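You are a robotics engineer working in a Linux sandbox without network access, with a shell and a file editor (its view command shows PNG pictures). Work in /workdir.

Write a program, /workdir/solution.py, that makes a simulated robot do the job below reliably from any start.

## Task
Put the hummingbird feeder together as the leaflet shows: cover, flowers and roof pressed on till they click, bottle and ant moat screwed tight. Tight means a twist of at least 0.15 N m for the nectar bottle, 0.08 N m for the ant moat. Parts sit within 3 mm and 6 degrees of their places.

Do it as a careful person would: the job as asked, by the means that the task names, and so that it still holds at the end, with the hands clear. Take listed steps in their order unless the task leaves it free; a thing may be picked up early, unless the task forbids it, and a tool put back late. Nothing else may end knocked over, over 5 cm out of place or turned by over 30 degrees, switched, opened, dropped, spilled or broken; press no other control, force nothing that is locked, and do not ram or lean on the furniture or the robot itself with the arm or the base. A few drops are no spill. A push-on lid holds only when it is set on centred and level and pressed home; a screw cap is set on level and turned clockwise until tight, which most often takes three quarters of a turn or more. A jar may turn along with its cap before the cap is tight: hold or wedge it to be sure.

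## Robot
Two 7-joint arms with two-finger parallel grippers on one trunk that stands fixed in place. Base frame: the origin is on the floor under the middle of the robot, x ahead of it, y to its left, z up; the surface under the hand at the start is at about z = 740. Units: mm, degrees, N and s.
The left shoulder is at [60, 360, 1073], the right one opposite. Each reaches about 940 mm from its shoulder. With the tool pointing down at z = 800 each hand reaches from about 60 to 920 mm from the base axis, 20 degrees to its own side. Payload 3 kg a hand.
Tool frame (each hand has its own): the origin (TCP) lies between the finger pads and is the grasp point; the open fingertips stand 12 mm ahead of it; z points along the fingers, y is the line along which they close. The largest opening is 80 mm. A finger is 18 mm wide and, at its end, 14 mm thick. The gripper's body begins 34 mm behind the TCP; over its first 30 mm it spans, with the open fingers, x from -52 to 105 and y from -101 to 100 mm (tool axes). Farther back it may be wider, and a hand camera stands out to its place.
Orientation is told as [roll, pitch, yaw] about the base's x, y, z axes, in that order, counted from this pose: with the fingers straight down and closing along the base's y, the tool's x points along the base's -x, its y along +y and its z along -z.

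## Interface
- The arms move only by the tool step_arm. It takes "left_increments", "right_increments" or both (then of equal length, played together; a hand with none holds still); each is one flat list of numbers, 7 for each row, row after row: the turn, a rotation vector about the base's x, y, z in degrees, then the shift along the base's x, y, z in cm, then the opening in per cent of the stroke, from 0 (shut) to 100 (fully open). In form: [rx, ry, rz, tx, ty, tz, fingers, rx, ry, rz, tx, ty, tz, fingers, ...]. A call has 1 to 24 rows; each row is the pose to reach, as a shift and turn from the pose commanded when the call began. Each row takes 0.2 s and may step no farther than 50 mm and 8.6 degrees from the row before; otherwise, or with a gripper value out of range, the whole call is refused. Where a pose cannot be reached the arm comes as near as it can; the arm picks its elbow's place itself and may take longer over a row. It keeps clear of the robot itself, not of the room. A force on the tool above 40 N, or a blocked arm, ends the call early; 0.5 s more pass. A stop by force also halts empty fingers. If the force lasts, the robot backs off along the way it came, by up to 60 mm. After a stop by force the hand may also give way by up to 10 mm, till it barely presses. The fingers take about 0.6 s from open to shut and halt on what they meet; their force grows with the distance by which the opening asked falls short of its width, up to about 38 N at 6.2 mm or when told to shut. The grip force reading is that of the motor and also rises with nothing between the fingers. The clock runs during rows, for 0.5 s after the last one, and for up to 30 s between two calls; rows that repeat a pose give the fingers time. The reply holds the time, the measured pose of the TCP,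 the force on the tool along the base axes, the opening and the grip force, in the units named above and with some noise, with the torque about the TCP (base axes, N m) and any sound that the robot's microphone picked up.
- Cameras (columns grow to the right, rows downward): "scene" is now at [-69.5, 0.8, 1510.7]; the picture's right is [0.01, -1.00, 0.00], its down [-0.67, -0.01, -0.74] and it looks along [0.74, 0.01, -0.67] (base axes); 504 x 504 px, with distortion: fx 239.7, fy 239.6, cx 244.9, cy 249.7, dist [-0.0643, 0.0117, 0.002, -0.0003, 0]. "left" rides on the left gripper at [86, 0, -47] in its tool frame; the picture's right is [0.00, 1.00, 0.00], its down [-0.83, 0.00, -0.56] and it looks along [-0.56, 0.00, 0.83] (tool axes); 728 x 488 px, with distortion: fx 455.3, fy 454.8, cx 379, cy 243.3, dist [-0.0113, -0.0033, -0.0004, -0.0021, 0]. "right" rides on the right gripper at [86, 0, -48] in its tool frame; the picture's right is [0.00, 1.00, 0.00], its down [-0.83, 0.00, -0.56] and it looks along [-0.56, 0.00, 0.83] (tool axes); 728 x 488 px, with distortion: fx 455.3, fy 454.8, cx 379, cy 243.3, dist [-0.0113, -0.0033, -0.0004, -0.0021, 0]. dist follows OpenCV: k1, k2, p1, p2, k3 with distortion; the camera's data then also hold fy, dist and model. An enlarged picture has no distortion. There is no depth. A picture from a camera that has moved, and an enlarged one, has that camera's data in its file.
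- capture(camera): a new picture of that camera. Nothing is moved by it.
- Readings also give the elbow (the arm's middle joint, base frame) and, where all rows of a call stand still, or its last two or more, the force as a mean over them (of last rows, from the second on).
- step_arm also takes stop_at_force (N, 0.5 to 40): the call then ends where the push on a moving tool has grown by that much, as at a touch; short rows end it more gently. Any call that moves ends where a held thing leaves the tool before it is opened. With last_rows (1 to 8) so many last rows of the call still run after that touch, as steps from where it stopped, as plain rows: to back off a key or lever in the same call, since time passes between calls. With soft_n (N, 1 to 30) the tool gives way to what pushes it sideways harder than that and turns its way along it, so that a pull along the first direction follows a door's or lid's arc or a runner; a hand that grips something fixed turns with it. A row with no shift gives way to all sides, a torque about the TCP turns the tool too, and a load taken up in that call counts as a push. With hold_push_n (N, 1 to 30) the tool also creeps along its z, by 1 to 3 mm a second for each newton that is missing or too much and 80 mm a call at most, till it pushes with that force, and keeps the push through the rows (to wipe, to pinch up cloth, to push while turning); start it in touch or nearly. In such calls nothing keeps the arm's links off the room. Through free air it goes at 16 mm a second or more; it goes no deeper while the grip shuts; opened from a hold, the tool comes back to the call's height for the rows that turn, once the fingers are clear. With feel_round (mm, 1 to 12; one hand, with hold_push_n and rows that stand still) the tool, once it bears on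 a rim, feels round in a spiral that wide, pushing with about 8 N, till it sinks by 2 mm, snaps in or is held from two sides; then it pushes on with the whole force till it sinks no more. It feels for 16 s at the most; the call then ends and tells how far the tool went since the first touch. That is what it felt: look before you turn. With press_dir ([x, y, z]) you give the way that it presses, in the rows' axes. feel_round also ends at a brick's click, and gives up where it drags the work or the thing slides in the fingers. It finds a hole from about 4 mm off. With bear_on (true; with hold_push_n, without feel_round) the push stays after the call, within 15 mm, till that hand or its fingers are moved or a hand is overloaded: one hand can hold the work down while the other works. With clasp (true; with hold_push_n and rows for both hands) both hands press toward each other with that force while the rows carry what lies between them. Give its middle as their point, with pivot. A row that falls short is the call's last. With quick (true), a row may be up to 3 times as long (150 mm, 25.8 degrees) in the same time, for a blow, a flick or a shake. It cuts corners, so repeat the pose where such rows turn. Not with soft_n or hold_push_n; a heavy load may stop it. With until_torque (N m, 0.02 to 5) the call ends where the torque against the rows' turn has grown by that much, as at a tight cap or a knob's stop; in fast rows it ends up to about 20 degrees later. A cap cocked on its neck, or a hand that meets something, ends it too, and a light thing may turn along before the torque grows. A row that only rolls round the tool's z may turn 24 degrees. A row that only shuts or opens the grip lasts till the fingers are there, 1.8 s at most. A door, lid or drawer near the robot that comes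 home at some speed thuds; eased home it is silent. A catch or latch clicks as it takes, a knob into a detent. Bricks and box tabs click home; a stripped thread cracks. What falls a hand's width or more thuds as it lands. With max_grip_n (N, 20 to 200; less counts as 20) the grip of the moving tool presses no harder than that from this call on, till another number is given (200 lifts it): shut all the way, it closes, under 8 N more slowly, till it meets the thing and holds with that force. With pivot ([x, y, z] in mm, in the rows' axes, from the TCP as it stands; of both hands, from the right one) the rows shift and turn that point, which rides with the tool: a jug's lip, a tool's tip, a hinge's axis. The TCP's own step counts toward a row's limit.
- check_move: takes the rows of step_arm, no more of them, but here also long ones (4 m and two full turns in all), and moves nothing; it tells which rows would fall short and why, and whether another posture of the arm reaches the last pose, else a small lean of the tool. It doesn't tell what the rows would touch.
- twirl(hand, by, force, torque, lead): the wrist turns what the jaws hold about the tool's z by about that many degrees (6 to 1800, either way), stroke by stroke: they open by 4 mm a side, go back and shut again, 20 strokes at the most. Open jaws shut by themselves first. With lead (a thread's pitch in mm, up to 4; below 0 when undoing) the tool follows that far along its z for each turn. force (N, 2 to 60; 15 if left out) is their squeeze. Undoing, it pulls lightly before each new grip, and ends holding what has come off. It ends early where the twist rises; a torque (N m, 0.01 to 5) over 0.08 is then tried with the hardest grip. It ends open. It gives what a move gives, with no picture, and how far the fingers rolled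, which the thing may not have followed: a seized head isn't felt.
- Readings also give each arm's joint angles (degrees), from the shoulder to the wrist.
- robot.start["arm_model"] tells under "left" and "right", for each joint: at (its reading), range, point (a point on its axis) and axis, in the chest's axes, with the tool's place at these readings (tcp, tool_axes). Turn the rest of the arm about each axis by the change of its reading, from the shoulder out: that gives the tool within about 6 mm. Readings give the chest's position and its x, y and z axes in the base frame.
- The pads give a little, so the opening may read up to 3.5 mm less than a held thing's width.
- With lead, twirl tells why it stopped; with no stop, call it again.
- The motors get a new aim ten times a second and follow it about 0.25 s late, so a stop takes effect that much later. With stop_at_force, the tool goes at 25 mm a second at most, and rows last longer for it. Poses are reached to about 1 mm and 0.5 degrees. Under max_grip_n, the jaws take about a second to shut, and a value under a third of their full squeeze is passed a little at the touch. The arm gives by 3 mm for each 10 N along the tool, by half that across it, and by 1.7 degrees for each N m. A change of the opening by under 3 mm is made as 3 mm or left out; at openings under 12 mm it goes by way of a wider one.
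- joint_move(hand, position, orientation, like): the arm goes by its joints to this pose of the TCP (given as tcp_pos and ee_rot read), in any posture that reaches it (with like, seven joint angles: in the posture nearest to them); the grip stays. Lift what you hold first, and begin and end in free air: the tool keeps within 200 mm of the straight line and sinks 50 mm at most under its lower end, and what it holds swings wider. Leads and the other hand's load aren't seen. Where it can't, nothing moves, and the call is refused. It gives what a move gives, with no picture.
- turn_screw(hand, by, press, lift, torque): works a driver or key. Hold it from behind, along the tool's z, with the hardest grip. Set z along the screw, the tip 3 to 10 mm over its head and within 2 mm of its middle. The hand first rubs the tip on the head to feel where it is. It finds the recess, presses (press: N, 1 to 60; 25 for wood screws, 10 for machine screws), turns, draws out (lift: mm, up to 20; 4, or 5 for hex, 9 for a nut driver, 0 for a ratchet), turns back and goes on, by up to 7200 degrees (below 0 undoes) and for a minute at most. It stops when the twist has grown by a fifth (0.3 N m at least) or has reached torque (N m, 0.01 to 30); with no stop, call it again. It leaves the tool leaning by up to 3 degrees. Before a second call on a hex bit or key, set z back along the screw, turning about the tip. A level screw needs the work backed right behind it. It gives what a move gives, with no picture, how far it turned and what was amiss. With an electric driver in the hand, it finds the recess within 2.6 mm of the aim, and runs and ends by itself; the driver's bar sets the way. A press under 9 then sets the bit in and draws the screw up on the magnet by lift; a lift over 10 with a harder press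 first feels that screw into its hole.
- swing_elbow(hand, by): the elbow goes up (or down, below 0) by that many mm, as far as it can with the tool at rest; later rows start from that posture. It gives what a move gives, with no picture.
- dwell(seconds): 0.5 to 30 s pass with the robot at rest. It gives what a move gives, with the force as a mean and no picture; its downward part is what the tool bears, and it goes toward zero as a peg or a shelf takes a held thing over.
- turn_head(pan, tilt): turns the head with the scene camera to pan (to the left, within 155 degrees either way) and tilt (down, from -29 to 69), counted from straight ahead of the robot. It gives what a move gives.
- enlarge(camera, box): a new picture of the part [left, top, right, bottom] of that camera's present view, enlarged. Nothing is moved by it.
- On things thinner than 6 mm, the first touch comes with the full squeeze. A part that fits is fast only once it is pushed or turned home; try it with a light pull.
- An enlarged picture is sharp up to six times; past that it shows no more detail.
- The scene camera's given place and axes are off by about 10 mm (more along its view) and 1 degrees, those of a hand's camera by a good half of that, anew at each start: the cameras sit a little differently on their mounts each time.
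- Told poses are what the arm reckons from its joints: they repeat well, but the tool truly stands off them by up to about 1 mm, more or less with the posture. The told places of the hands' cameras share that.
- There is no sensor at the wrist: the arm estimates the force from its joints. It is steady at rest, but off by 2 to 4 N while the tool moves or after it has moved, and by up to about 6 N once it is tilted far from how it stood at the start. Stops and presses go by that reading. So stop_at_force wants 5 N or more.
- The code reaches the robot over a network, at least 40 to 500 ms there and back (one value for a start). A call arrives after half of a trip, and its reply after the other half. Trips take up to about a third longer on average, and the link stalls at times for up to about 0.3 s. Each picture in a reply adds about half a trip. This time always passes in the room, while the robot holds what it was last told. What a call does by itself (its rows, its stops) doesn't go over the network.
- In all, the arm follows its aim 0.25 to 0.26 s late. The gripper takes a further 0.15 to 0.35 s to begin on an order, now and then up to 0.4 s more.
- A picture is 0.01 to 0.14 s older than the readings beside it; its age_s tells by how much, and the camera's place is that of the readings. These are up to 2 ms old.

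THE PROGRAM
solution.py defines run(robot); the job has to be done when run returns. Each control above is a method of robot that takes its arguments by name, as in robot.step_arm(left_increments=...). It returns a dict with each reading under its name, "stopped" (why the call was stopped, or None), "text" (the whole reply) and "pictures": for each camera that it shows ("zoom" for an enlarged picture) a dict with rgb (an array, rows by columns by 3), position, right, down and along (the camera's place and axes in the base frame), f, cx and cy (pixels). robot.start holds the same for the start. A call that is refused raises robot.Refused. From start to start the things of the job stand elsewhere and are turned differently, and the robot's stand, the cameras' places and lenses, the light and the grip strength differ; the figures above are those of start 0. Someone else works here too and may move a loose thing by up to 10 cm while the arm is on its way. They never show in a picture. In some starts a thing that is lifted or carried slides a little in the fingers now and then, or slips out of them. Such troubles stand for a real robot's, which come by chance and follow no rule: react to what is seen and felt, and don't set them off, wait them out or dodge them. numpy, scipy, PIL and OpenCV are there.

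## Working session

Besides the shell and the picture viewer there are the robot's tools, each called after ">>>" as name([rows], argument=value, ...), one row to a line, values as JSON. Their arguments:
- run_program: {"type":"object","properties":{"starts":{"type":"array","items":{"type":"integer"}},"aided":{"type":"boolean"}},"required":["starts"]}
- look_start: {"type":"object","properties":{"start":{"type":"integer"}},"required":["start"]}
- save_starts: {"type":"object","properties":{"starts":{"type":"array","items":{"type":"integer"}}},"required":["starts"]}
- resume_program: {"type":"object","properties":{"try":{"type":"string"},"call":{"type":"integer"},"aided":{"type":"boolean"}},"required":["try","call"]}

Start 0 reads:
time: 0.0
left_tcp_pos: [595.7, 315.8, 1046.9]
left_ee_rot: [0.0, -0.1, 0.0]
left_wrist_force: [0.0, 0.0, 0.0]
left_moment: [0.0, 0.0, 0.0]
left_grip_width: 79.9
left_grasp_force: 0.1
left_joint angles: [4.3, -0.3, 0.4, 122.7, 0.0, 57.6, 4.6]
left_elbow: [141.1, 353.3, 1389.1]
right_tcp_pos: [599.2, -238.6, 1089.6]
right_ee_rot: [0.0, 0.0, 0.0]
right_wrist_force: [0.0, 0.0, 0.0]
right_moment: [0.0, 0.0, 0.0]
right_grip_width: 79.9
right_grasp_force: 0.1
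right_joint angles: [7.9, 0.1, 4.8, 115.6, 0.0, 64.3, 12.7]
right_elbow: [141.1, -341.9, 1388.9]
chest position: [0.1, 0.2, 1073.1]
chest axes: [[1.0, 0.0, 0.0], [0.0, 1.0, 0.0], [0.0, 0.0, 1.0]]
head pan, tilt: [0.5, 42.3]
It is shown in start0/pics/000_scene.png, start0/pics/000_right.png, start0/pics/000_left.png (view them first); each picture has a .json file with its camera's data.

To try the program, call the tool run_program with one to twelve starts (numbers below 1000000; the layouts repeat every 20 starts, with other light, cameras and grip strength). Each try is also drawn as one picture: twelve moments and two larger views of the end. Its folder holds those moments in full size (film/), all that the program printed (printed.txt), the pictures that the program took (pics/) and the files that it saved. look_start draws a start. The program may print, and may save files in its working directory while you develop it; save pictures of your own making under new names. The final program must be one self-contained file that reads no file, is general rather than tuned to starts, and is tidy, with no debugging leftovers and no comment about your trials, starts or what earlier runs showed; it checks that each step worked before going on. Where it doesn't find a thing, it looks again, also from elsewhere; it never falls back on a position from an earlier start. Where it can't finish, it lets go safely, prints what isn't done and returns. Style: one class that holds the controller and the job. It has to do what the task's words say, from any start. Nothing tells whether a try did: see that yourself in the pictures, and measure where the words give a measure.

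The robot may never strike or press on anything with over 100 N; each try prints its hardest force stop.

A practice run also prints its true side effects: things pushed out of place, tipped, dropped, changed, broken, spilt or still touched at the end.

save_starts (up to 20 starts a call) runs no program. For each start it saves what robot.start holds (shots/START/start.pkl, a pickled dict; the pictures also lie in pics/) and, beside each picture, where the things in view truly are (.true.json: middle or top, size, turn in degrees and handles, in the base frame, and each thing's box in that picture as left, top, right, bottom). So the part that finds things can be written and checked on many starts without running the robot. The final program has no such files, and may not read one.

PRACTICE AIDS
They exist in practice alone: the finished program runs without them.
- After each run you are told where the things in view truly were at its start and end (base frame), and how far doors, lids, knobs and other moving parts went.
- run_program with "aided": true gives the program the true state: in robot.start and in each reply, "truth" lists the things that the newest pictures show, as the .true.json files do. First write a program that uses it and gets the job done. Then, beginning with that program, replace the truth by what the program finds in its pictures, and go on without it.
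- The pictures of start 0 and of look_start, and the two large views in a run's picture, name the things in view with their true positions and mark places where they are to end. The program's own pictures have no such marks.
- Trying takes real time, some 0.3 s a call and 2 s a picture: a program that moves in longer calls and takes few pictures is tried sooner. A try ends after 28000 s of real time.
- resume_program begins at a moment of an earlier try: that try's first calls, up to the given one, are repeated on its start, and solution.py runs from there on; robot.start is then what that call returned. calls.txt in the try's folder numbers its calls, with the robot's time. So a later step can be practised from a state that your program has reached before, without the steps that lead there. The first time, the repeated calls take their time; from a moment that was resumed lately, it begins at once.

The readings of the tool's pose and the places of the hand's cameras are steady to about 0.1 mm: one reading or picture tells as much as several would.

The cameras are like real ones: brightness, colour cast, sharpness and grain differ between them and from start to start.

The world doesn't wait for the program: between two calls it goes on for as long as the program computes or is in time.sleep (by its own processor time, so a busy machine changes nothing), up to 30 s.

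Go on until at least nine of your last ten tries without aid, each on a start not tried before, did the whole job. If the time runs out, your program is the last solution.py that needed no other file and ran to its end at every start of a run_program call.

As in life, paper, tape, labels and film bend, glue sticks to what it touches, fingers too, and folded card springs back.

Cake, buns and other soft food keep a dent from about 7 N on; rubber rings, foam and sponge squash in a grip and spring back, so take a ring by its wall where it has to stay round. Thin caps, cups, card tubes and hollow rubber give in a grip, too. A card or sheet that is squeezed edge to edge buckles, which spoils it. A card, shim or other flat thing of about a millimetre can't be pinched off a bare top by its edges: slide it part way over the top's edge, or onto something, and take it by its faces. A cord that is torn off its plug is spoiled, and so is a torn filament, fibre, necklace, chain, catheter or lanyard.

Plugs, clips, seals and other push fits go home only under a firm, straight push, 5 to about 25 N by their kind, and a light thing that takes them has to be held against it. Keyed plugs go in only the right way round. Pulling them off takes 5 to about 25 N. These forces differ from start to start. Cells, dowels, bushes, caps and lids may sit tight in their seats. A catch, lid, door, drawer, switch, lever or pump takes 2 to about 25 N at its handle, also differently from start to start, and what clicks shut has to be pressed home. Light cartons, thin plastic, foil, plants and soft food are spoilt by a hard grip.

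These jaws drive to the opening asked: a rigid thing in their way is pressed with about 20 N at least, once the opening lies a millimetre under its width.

```bash
cd /workdir; ls -laR . | head -100; nproc; free -g; python3 -c "import numpy, scipy, cv2, PIL; print(numpy.__version__, scipy.__version__, cv2.__version__, PIL.__version__)"; python3 --version
```

```text
.:
total 16
drwxr-xr-x  4 agent agent 4096 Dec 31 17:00 .
drwxr-xr-x 22 root  root  4096 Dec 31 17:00 ..
drwxr-xr-x  2 agent agent 4096 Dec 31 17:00 pics
drwxr-xr-x  3 agent agent 4096 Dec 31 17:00 start0

./pics:
total 8
drwxr-xr-x 2 agent agent 4096 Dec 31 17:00 .
drwxr-xr-x 4 agent agent 4096 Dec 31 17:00 ..

./start0:
total 12
drwxr-xr-x 3 agent agent 4096 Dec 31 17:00 .
drwxr-xr-x 4 agent agent 4096 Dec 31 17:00 ..
drwxr-xr-x 2 agent agent 4096 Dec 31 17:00 pics

./start0/pics:
total 1348
drwxr-xr-x 2 agent agent   4096 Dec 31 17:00 .
drwxr-xr-x 3 agent agent   4096 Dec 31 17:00 ..
-rw-r--r-- 1 agent agent    276 Jan  1  1970 000_left.json
-rw-r--r-- 1 agent agent 506085 Jan  1  1970 000_left.png
-rw-r--r-- 1 agent agent    276 Jan  1  1970 000_right.json
-rw-r--r-- 1 agent agent 411988 Jan  1  1970 000_right.png
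-rw-r--r-- 1 agent agent    269 Jan  1  1970 000_scene.json
-rw-r--r-- 1 agent agent 436014 Jan  1  1970 000_scene.png
2
               total        used        free      shared  buff/cache   available
Mem:               3           0           3           0           0           3
Swap:              0           0           0
2.3.5 1.16.1 4.12.0 12.3.0
Python 3.13.15
```

View /workdir/start0/pics/000_scene.png

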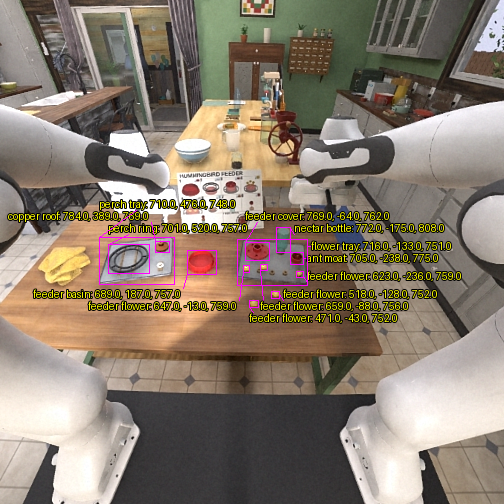

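View /workdir/start0/pics/000_right.png

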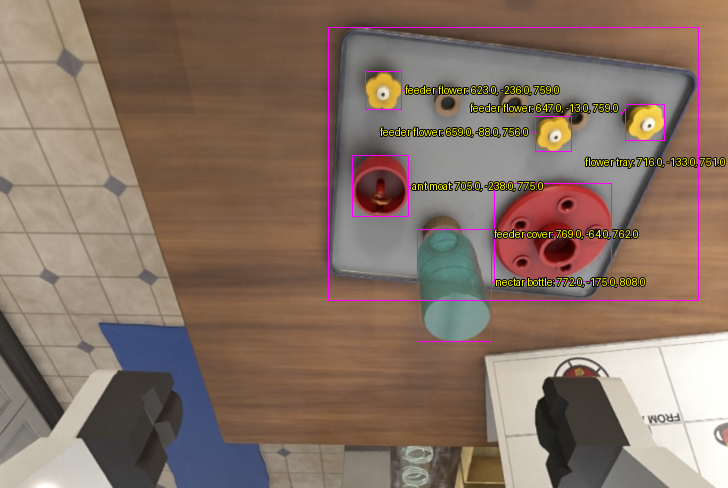

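View /workdir/start0/pics/000_left.png

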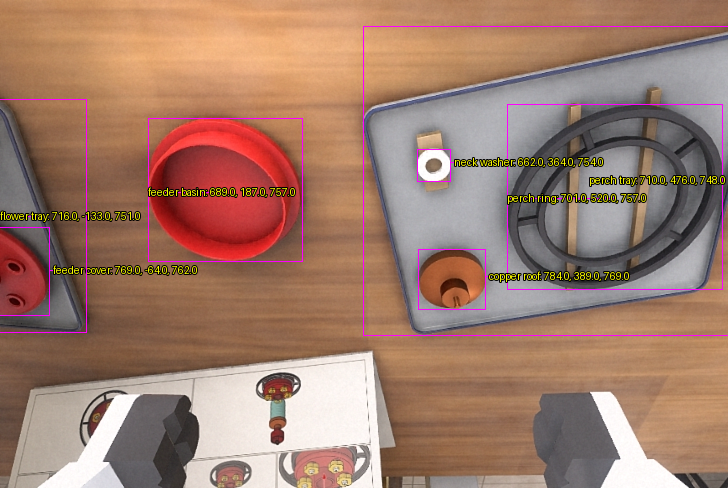

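>>> save_starts(starts=[0,1,2,3,4,5,6,7,8,9,10,11,12,13,14,15,16,17,18,19])

```text
shots/0: start.pkl, pics/000_scene.true.json, pics/000_right.true.json, pics/000_left.true.json
shots/1: start.pkl, pics/000_scene.true.json, pics/000_right.true.json, pics/000_left.true.json
shots/2: start.pkl, pics/000_scene.true.json, pics/000_right.true.json, pics/000_left.true.json
shots/3: start.pkl, pics/000_scene.true.json, pics/000_right.true.json, pics/000_left.true.json
shots/4: start.pkl, pics/000_scene.true.json, pics/000_right.true.json, pics/000_left.true.json
shots/5: start.pkl, pics/000_scene.true.json, pics/000_right.true.json, pics/000_left.true.json
shots/6: start.pkl, pics/000_scene.true.json, pics/000_right.true.json, pics/000_left.true.json
shots/7: start.pkl, pics/000_scene.true.json, pics/000_right.true.json, pics/000_left.true.json
shots/8: start.pkl, pics/000_scene.true.json, pics/000_right.true.json, pics/000_left.true.json
shots/9: start.pkl, pics/000_scene.true.json, pics/000_right.true.json, pics/000_left.true.json
shots/10: start.pkl, pics/000_scene.true.json, pics/000_right.true.json, pics/000_left.true.json
shots/11: start.pkl, pics/000_scene.true.json, pics/000_right.true.json, pics/000_left.true.json
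shots/12: start.pkl, pics/000_scene.true.json, pics/000_right.true.json, pics/000_left.true.json
shots/13: start.pkl, pics/000_scene.true.json, pics/000_right.true.json, pics/000_left.true.json
shots/14: start.pkl, pics/000_scene.true.json, pics/000_right.true.json, pics/000_left.true.json
shots/15: start.pkl, pics/000_scene.true.json, pics/000_right.true.json, pics/000_left.true.json
shots/16: start.pkl, pics/000_scene.true.json, pics/000_right.true.json, pics/000_left.true.json
shots/17: start.pkl, pics/000_scene.true.json, pics/000_right.true.json, pics/000_left.true.json
shots/18: start.pkl, pics/000_scene.true.json, pics/000_right.true.json, pics/000_left.true.json
shots/19: start.pkl, pics/000_scene.true.json, pics/000_right.true.json, pics/000_left.true.json
```

```bash
cd /workdir; cat start0/pics/*.json; ls -R shots | head -40; cat shots/0/pics/*.true.json
```

```text
{"position": [509.9, 316.3, 1094.0], "right": [0.0018, 1.0, -0.0017], "down": [0.8261, -0.0005, 0.5635], "along": [0.5635, -0.0025, -0.8261], "f": 455.3, "cx": 379.0, "cy": 243.3, "fy": 454.8, "dist": [-0.0113, -0.0033, -0.0004, -0.0021, 0], "model": "radial", "age_s": 0.029}{"position": [513.2, -240.5, 1137.3], "right": [0.0021, 1.0, -0.001], "down": [0.8273, -0.0012, 0.5618], "along": [0.5618, -0.0021, -0.8273], "f": 455.3, "cx": 379.0, "cy": 243.3, "fy": 454.8, "dist": [-0.0113, -0.0033, -0.0004, -0.0021, 0], "model": "radial", "age_s": 0.033}{"position": [-69.5, 0.8, 1510.7], "right": [0.0086, -1.0, 0.0], "down": [-0.6731, -0.0058, -0.7395], "along": [0.7395, 0.0063, -0.6731], "f": 239.7, "cx": 244.9, "cy": 249.7, "fy": 239.6, "dist": [-0.0643, 0.0117, 0.002, -0.0003, 0], "model": "radial", "age_s": 0.038}shots:
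0
1
10
11
12
13
14
15
16
17
18
19
2
3
4
5
6
7
8
9

shots/0:
pics
start.pkl

shots/0/pics:
000_left.json
000_left.png
000_left.true.json
000_right.json
000_right.png
000_right.true.json
000_scene.json
000_scene.png
000_scene.true.json

shots/1:
pics
start.pkl
{"time_s": 0.0, "things": [{"name": "feeder basin", "centre": [689.0, 187.0, 757.0], "size": [128.0, 128.0, 34.0], "yaw": -169.0, "tilt": 0, "foot_top_z": [740.0, 774.0], "box": [148, 118, 302, 261]}, {"name": "perch ring", "centre": [701.0, 520.0, 757.0], "size": [176.0, 176.0, 11.0], "yaw": -78.0, "tilt": 0, "foot_top_z": [752.0, 763.0], "box": [507, 104, 722, 289]}, {"name": "neck washer", "centre": [662.0, 364.0, 754.0], "size": [27.0, 27.0, 5.0], "yaw": -78.0, "tilt": 0, "foot_top_z": [752.0, 757.0], "box": [417, 149, 450, 181]}, {"name": "feeder cover", "centre": [769.0, -64.0, 762.0], "size": [116.0, 116.0, 36.0], "yaw": -96.0, "tilt": 0, "foot_top_z": [744.0, 780.0], "box": [-2, 227, 49, 315]}, {"name": "feeder flower", "centre": [647.0, -13.0, 759.0], "size": [30.0, 28.0, 24.0], "yaw": -96.0, "tilt": 0, "foot_top_z": [747.0, 771.0]}, {"name": "feeder flower", "centre": [659.0, -88.0, 756.0], "size": [30.0, 28.0, 24.0], "yaw": 50.0, "tilt": 0, "foot_top_z": [744.0, 768.0]}, {"name": "feeder flower", "centre": [518.0, -128.0, 752.0], "size": [30.0, 28.0, 24.0], "yaw": -80.0, "tilt": 0, "foot_top_z": [740.0, 764.0]}, {"name": "feeder flower", "centre": [471.0, -43.0, 752.0], "size": [30.0, 28.0, 24.0], "yaw": -101.0, "tilt": 0, "foot_top_z": [740.0, 764.0]}, {"name": "feeder flower", "centre": [623.0, -236.0, 759.0], "size": [30.0, 28.0, 24.0], "yaw": -4.0, "tilt": 0, "foot_top_z": [747.0, 771.0]}, {"name": "nectar bottle", "centre": [772.0, -175.0, 808.0], "size": [56.0, 56.0, 128.0], "yaw": -96.0, "tilt": 0,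 "foot_top_z": [744.0, 872.0]}, {"name": "copper roof", "centre": [784.0, 389.0, 769.0], "size": [64.0, 64.0, 46.0], "yaw": -78.0, "tilt": 0, "foot_top_z": [746.0, 792.0], "box": [418, 249, 485, 309]}, {"name": "ant moat", "centre": [705.0, -238.0, 775.0], "size": [50.0, 50.0, 62.0], "yaw": -96.0, "tilt": 0, "foot_top_z": [744.0, 806.0]}, {"name": "perch tray", "centre": [710.0, 476.0, 748.0], "size": [300.0, 250.0, 16.0], "yaw": -78.0, "tilt": 0, "foot_top_z": [740.0, 756.0], "box": [363, 26, 756, 335]}, {"name": "flower tray", "centre": [716.0, -133.0, 751.0], "size": [300.0, 250.0, 22.0], "yaw": -96.0, "tilt": 0, "foot_top_z": [740.0, 762.0], "box": [-2, 99, 86, 332]}]}{"time_s": 0.0, "things": [{"name": "feeder basin", "centre": [689.0, 187.0, 757.0], "size": [128.0, 128.0, 34.0], "yaw": -169.0, "tilt": 0, "foot_top_z": [740.0, 774.0]}, {"name": "perch ring", "centre": [701.0, 520.0, 757.0], "size": [176.0, 176.0, 11.0], "yaw": -78.0, "tilt": 0, "foot_top_z": [752.0, 763.0]}, {"name": "neck washer", "centre": [662.0, 364.0, 754.0], "size": [27.0, 27.0, 5.0], "yaw": -78.0, "tilt": 0, "foot_top_z": [752.0, 757.0]}, {"name": "feeder cover", "centre": [769.0, -64.0, 762.0], "size": [116.0, 116.0, 36.0], "yaw": -96.0, "tilt": 0, "foot_top_z": [744.0, 780.0], "box": [494, 183, 611, 281]}, {"name": "feeder flower", "centre": [647.0, -13.0, 759.0], "size": [30.0, 28.0, 24.0], "yaw": -96.0, "tilt": 0, "foot_top_z": [747.0, 771.0], "box": [625, 104, 664, 140]}, {"name": "feeder flower", "centre": [659.0, -88.0, 756.0], "size": [30.0, 28.0, 24.0], "yaw": 50.0, "tilt": 0, "foot_top_z": [744.0, 768.0], "box": [535, 116, 571, 151]}, {"name": "feeder flower", "centre": [518.0, -128.0, 752.0], "size": [30.0, 28.0, 24.0], "yaw": -80.0, "tilt": 0, "foot_top_z": [740.0, 764.0]}, {"name":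 "feeder flower", "centre": [471.0, -43.0, 752.0], "size": [30.0, 28.0, 24.0], "yaw": -101.0, "tilt": 0, "foot_top_z": [740.0, 764.0]}, {"name": "feeder flower", "centre": [623.0, -236.0, 759.0], "size": [30.0, 28.0, 24.0], "yaw": -4.0, "tilt": 0, "foot_top_z": [747.0, 771.0], "box": [365, 71, 401, 109]}, {"name": "nectar bottle", "centre": [772.0, -175.0, 808.0], "size": [56.0, 56.0, 128.0], "yaw": -96.0, "tilt": 0, "foot_top_z": [744.0, 872.0], "box": [417, 229, 491, 341]}, {"name": "copper roof", "centre": [784.0, 389.0, 769.0], "size": [64.0, 64.0, 46.0], "yaw": -78.0, "tilt": 0, "foot_top_z": [746.0, 792.0]}, {"name": "ant moat", "centre": [705.0, -238.0, 775.0], "size": [50.0, 50.0, 62.0], "yaw": -96.0, "tilt": 0, "foot_top_z": [744.0, 806.0], "box": [352, 155, 408, 216]}, {"name": "perch tray", "centre": [710.0, 476.0, 748.0], "size": [300.0, 250.0, 16.0], "yaw": -78.0, "tilt": 0, "foot_top_z": [740.0, 756.0]}, {"name": "flower tray", "centre": [716.0, -133.0, 751.0], "size": [300.0, 250.0, 22.0], "yaw": -96.0, "tilt": 0, "foot_top_z": [740.0, 762.0], "box": [328, 27, 698, 300]}]}{"time_s": 0.0, "things": [{"name": "feeder basin", "centre": [689.0, 187.0, 757.0], "size": [128.0, 128.0, 34.0], "yaw": -169.0, "tilt": 0, "foot_top_z": [740.0, 774.0], "box": [187, 250, 216, 274]}, {"name": "perch ring", "centre": [701.0, 520.0, 757.0], "size": [176.0, 176.0, 11.0], "yaw": -78.0, "tilt": 0, "foot_top_z": [752.0, 763.0], "box": [108, 244, 149, 273]}, {"name": "neck washer", "centre": [662.0, 364.0, 754.0], "size": [27.0, 27.0, 5.0], "yaw": -78.0, "tilt": 0, "foot_top_z": [752.0, 757.0]}, {"name": "feeder cover", "centre": [769.0, -64.0, 762.0], "size": [116.0, 116.0, 36.0], "yaw": -96.0, "tilt": 0, "foot_top_z": [744.0, 780.0], "box": [245, 242, 269, 260]}, {"name": "feeder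 flower", "centre": [647.0, -13.0, 759.0], "size": [30.0, 28.0, 24.0], "yaw": -96.0, "tilt": 0, "foot_top_z": [747.0, 771.0], "box": [243, 265, 249, 272]}, {"name": "feeder flower", "centre": [659.0, -88.0, 756.0], "size": [30.0, 28.0, 24.0], "yaw": 50.0, "tilt": 0, "foot_top_z": [744.0, 768.0], "box": [260, 264, 267, 270]}, {"name": "feeder flower", "centre": [518.0, -128.0, 752.0], "size": [30.0, 28.0, 24.0], "yaw": -80.0, "tilt": 0, "foot_top_z": [740.0, 764.0], "box": [271, 291, 279, 298]}, {"name": "feeder flower", "centre": [471.0, -43.0, 752.0], "size": [30.0, 28.0, 24.0], "yaw": -101.0, "tilt": 0, "foot_top_z": [740.0, 764.0], "box": [249, 300, 258, 307]}, {"name": "feeder flower", "centre": [623.0, -236.0, 759.0], "size": [30.0, 28.0, 24.0], "yaw": -4.0, "tilt": 0, "foot_top_z": [747.0, 771.0], "box": [296, 271, 303, 277]}, {"name": "nectar bottle", "centre": [772.0, -175.0, 808.0], "size": [56.0, 56.0, 128.0], "yaw": -96.0, "tilt": 0, "foot_top_z": [744.0, 872.0], "box": [276, 227, 290, 252]}, {"name": "copper roof", "centre": [784.0, 389.0, 769.0], "size": [64.0, 64.0, 46.0], "yaw": -78.0, "tilt": 0, "foot_top_z": [746.0, 792.0], "box": [155, 241, 169, 252]}, {"name": "ant moat", "centre": [705.0, -238.0, 775.0], "size": [50.0, 50.0, 62.0], "yaw": -96.0, "tilt": 0, "foot_top_z": [744.0, 806.0], "box": [290, 252, 303, 264]}, {"name": "perch tray", "centre": [710.0, 476.0, 748.0], "size": [300.0, 250.0, 16.0], "yaw": -78.0, "tilt": 0, "foot_top_z": [740.0, 756.0], "box": [99, 237, 174, 284]}, {"name": "flower tray", "centre": [716.0, -133.0, 751.0], "size": [300.0, 250.0, 22.0], "yaw": -96.0, "tilt": 0, "foot_top_z": [740.0, 762.0], "box": [237, 239, 307, 285]}]}
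```

```bash
cd /workdir; python3 -c "
import pickle, json
s=pickle.load(open('shots/0/start.pkl','rb'))
for k,v in s.items():
    if k=='pictures':
        for c,p in v.items():
            print(c,{kk:(vv if kk!='rgb' else vv.shape) for kk,vv in p.items()})
    else: print(k, ':', v)
"
python3 - <<'E'
from PIL import Image
ims=[Image.open(f'/workdir/shots/{i}/pics/000_scene.png') for i in range(20)]
W=Image.new('RGB',(504*4,504*3))
for i in range(12): W.paste(ims[i],((i%4)*504,(i//4)*504))
W.save('/workdir/pics/m1.png')
W=Image.new('RGB',(504*4,504*2))
for i in range(8): W.paste(ims[i+12],((i%4)*504,(i//4)*504))
W.save('/workdir/pics/m2.png')
E
```

```text
stopped : None
text : time: 0.0
left_tcp_pos: [595.7, 315.8, 1046.9]
left_ee_rot: [0.0, -0.1, 0.0]
left_wrist_force: [0.0, 0.0, 0.0]
left_moment: [0.0, 0.0, 0.0]
left_grip_width: 79.9
left_grasp_force: 0.1
left_joint angles: [4.3, -0.3, 0.4, 122.7, 0.0, 57.6, 4.6]
left_elbow: [141.1, 353.3, 1389.1]
right_tcp_pos: [599.2, -238.6, 1089.6]
right_ee_rot: [0.0, 0.0, 0.0]
right_wrist_force: [0.0, 0.0, 0.0]
right_moment: [0.0, 0.0, 0.0]
right_grip_width: 79.9
right_grasp_force: 0.1
right_joint angles: [7.9, 0.1, 4.8, 115.6, 0.0, 64.3, 12.7]
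right_elbow: [141.1, -341.9, 1388.9]
chest position: [0.1, 0.2, 1073.1]
chest axes: [[1.0, 0.0, 0.0], [0.0, 1.0, 0.0], [0.0, 0.0, 1.0]]
head pan, tilt: [0.5, 42.3]
time : 0.0
left_tcp_pos : [595.7, 315.8, 1046.9]
left_ee_rot : [0.0, -0.1, 0.0]
left_wrist_force : [0.0, 0.0, 0.0]
left_moment : [0.0, 0.0, 0.0]
left_grip_width : 79.9
left_grasp_force : 0.1
left_joint angles : [4.3, -0.3, 0.4, 122.7, 0.0, 57.6, 4.6]
left_elbow : [141.1, 353.3, 1389.1]
right_tcp_pos : [599.2, -238.6, 1089.6]
right_ee_rot : [0.0, 0.0, 0.0]
right_wrist_force : [0.0, 0.0, 0.0]
right_moment : [0.0, 0.0, 0.0]
right_grip_width : 79.9
right_grasp_force : 0.1
right_joint angles : [7.9, 0.1, 4.8, 115.6, 0.0, 64.3, 12.7]
right_elbow : [141.1, -341.9, 1388.9]
chest position : [0.1, 0.2, 1073.1]
chest axes : [[1.0, 0.0, 0.0], [0.0, 1.0, 0.0], [0.0, 0.0, 1.0]]
head pan, tilt : [0.5, 42.3]
scene {'position': array([-6.9500e+01,  8.0000e-01,  1.5107e+03]), 'right': array([ 0.0086, -1.    ,  0.    ]), 'down': array([-0.6731, -0.0058, -0.7395]), 'along': array([ 0.7395,  0.0063, -0.6731]), 'f': 239.7, 'cx': 244.9, 'cy': 249.7, 'fy': 239.6, 'dist': array([-0.0643,  0.0117,  0.002 , -0.0003,  0.    ]), 'model': 'radial', 'age_s': 0.038, 'rgb': (504, 504, 3)}
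right {'position': array([ 513.2, -240.5, 1137.3]), 'right': array([ 0.0021,  1.    , -0.001 ]), 'down': array([ 0.8273, -0.0012,  0.5618]), 'along': array([ 0.5618, -0.0021, -0.8273]), 'f': 455.3, 'cx': 379.0, 'cy': 243.3, 'fy': 454.8, 'dist': array([-0.0113, -0.0033, -0.0004, -0.0021,  0.    ]), 'model': 'radial', 'age_s': 0.033, 'rgb': (488, 728, 3)}
left {'position': array([ 509.9,  316.3, 1094. ]), 'right': array([ 0.0018,  1.    , -0.0017]), 'down': array([ 8.261e-01, -5.000e-04,  5.635e-01]), 'along': array([ 0.5635, -0.0025, -0.8261]), 'f': 455.3, 'cx': 379.0, 'cy': 243.3, 'fy': 454.8, 'dist': array([-0.0113, -0.0033, -0.0004, -0.0021,  0.    ]), 'model': 'radial', 'age_s': 0.029, 'rgb': (488, 728, 3)}
arm_model : {'left': {'at': [4.3, -0.31, 0.4, 122.67, 0.04, 57.56, 4.65], 'range': [[-164.0, 164.0], [-99.0, 99.0], [-164.0, 164.0], [6.0, 174.0], [-164.0, 164.0], [-33.0, 179.0], [-209.0, 119.0]], 'point': [[60.0, 360.0, 0.0], [60.0, 360.0, 0.0], [58.3, 360.1, 316.0], [140.5, 353.4, 316.4], [507.8, 323.1, 180.6], [507.8, 323.1, 180.6], [595.6, 315.9, 73.7]], 'axis': [[0.0, 0.0, -1.0], [0.0751, 0.9972, 0.0], [0.0053, -0.0004, -1.0], [0.082, 0.9966, 0.0], [-0.8418, 0.0693, 0.5353], [0.0817, 0.9967, -0.0005], [-0.0013, 0.0006, 1.0]], 'slides': [False, False, False, False, False, False, False], 'tcp': [595.8, 315.8, -26.3], 'tool_axes': [[-1.0, 0.0006, -0.0013], [0.0006, 1.0, -0.0006], [0.0013, -0.0006, -1.0]]}, 'right': {'at': [7.9, 0.07, 4.76, 115.64, 0.01, 64.34, 12.71], 'range': [[-164.0, 164.0], [-99.0, 99.0], [-164.0, 164.0], [6.0, 174.0], [-164.0, 164.0], [-33.0, 179.0], [-209.0, 119.0]], 'point': [[60.0, -360.0, 0.0], [60.0, -360.0, 0.0], [60.4, -359.9, 316.0], [140.9, -341.9, 315.9], [513.4, -258.1, 223.7], [513.4, -258.1, 223.7], [599.1, -238.8, 116.6]], 'axis':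 [[0.0, 0.0, 1.0], [-0.1375, 0.9905, 0.0], [0.0012, 0.0002, 1.0], [-0.2193, 0.9757, 0.0001], [0.8791, 0.1976, -0.4338], [-0.2192, 0.9757, 0.0003], [-0.0008, 0.0001, -1.0]], 'slides': [False, False, False, False, False, False, False], 'tcp': [599.1, -238.8, 16.6], 'tool_axes': [[-1.0, 0.0008, 0.0008], [0.0008, 1.0, 0.0001], [-0.0008, 0.0001, -1.0]]}}
```

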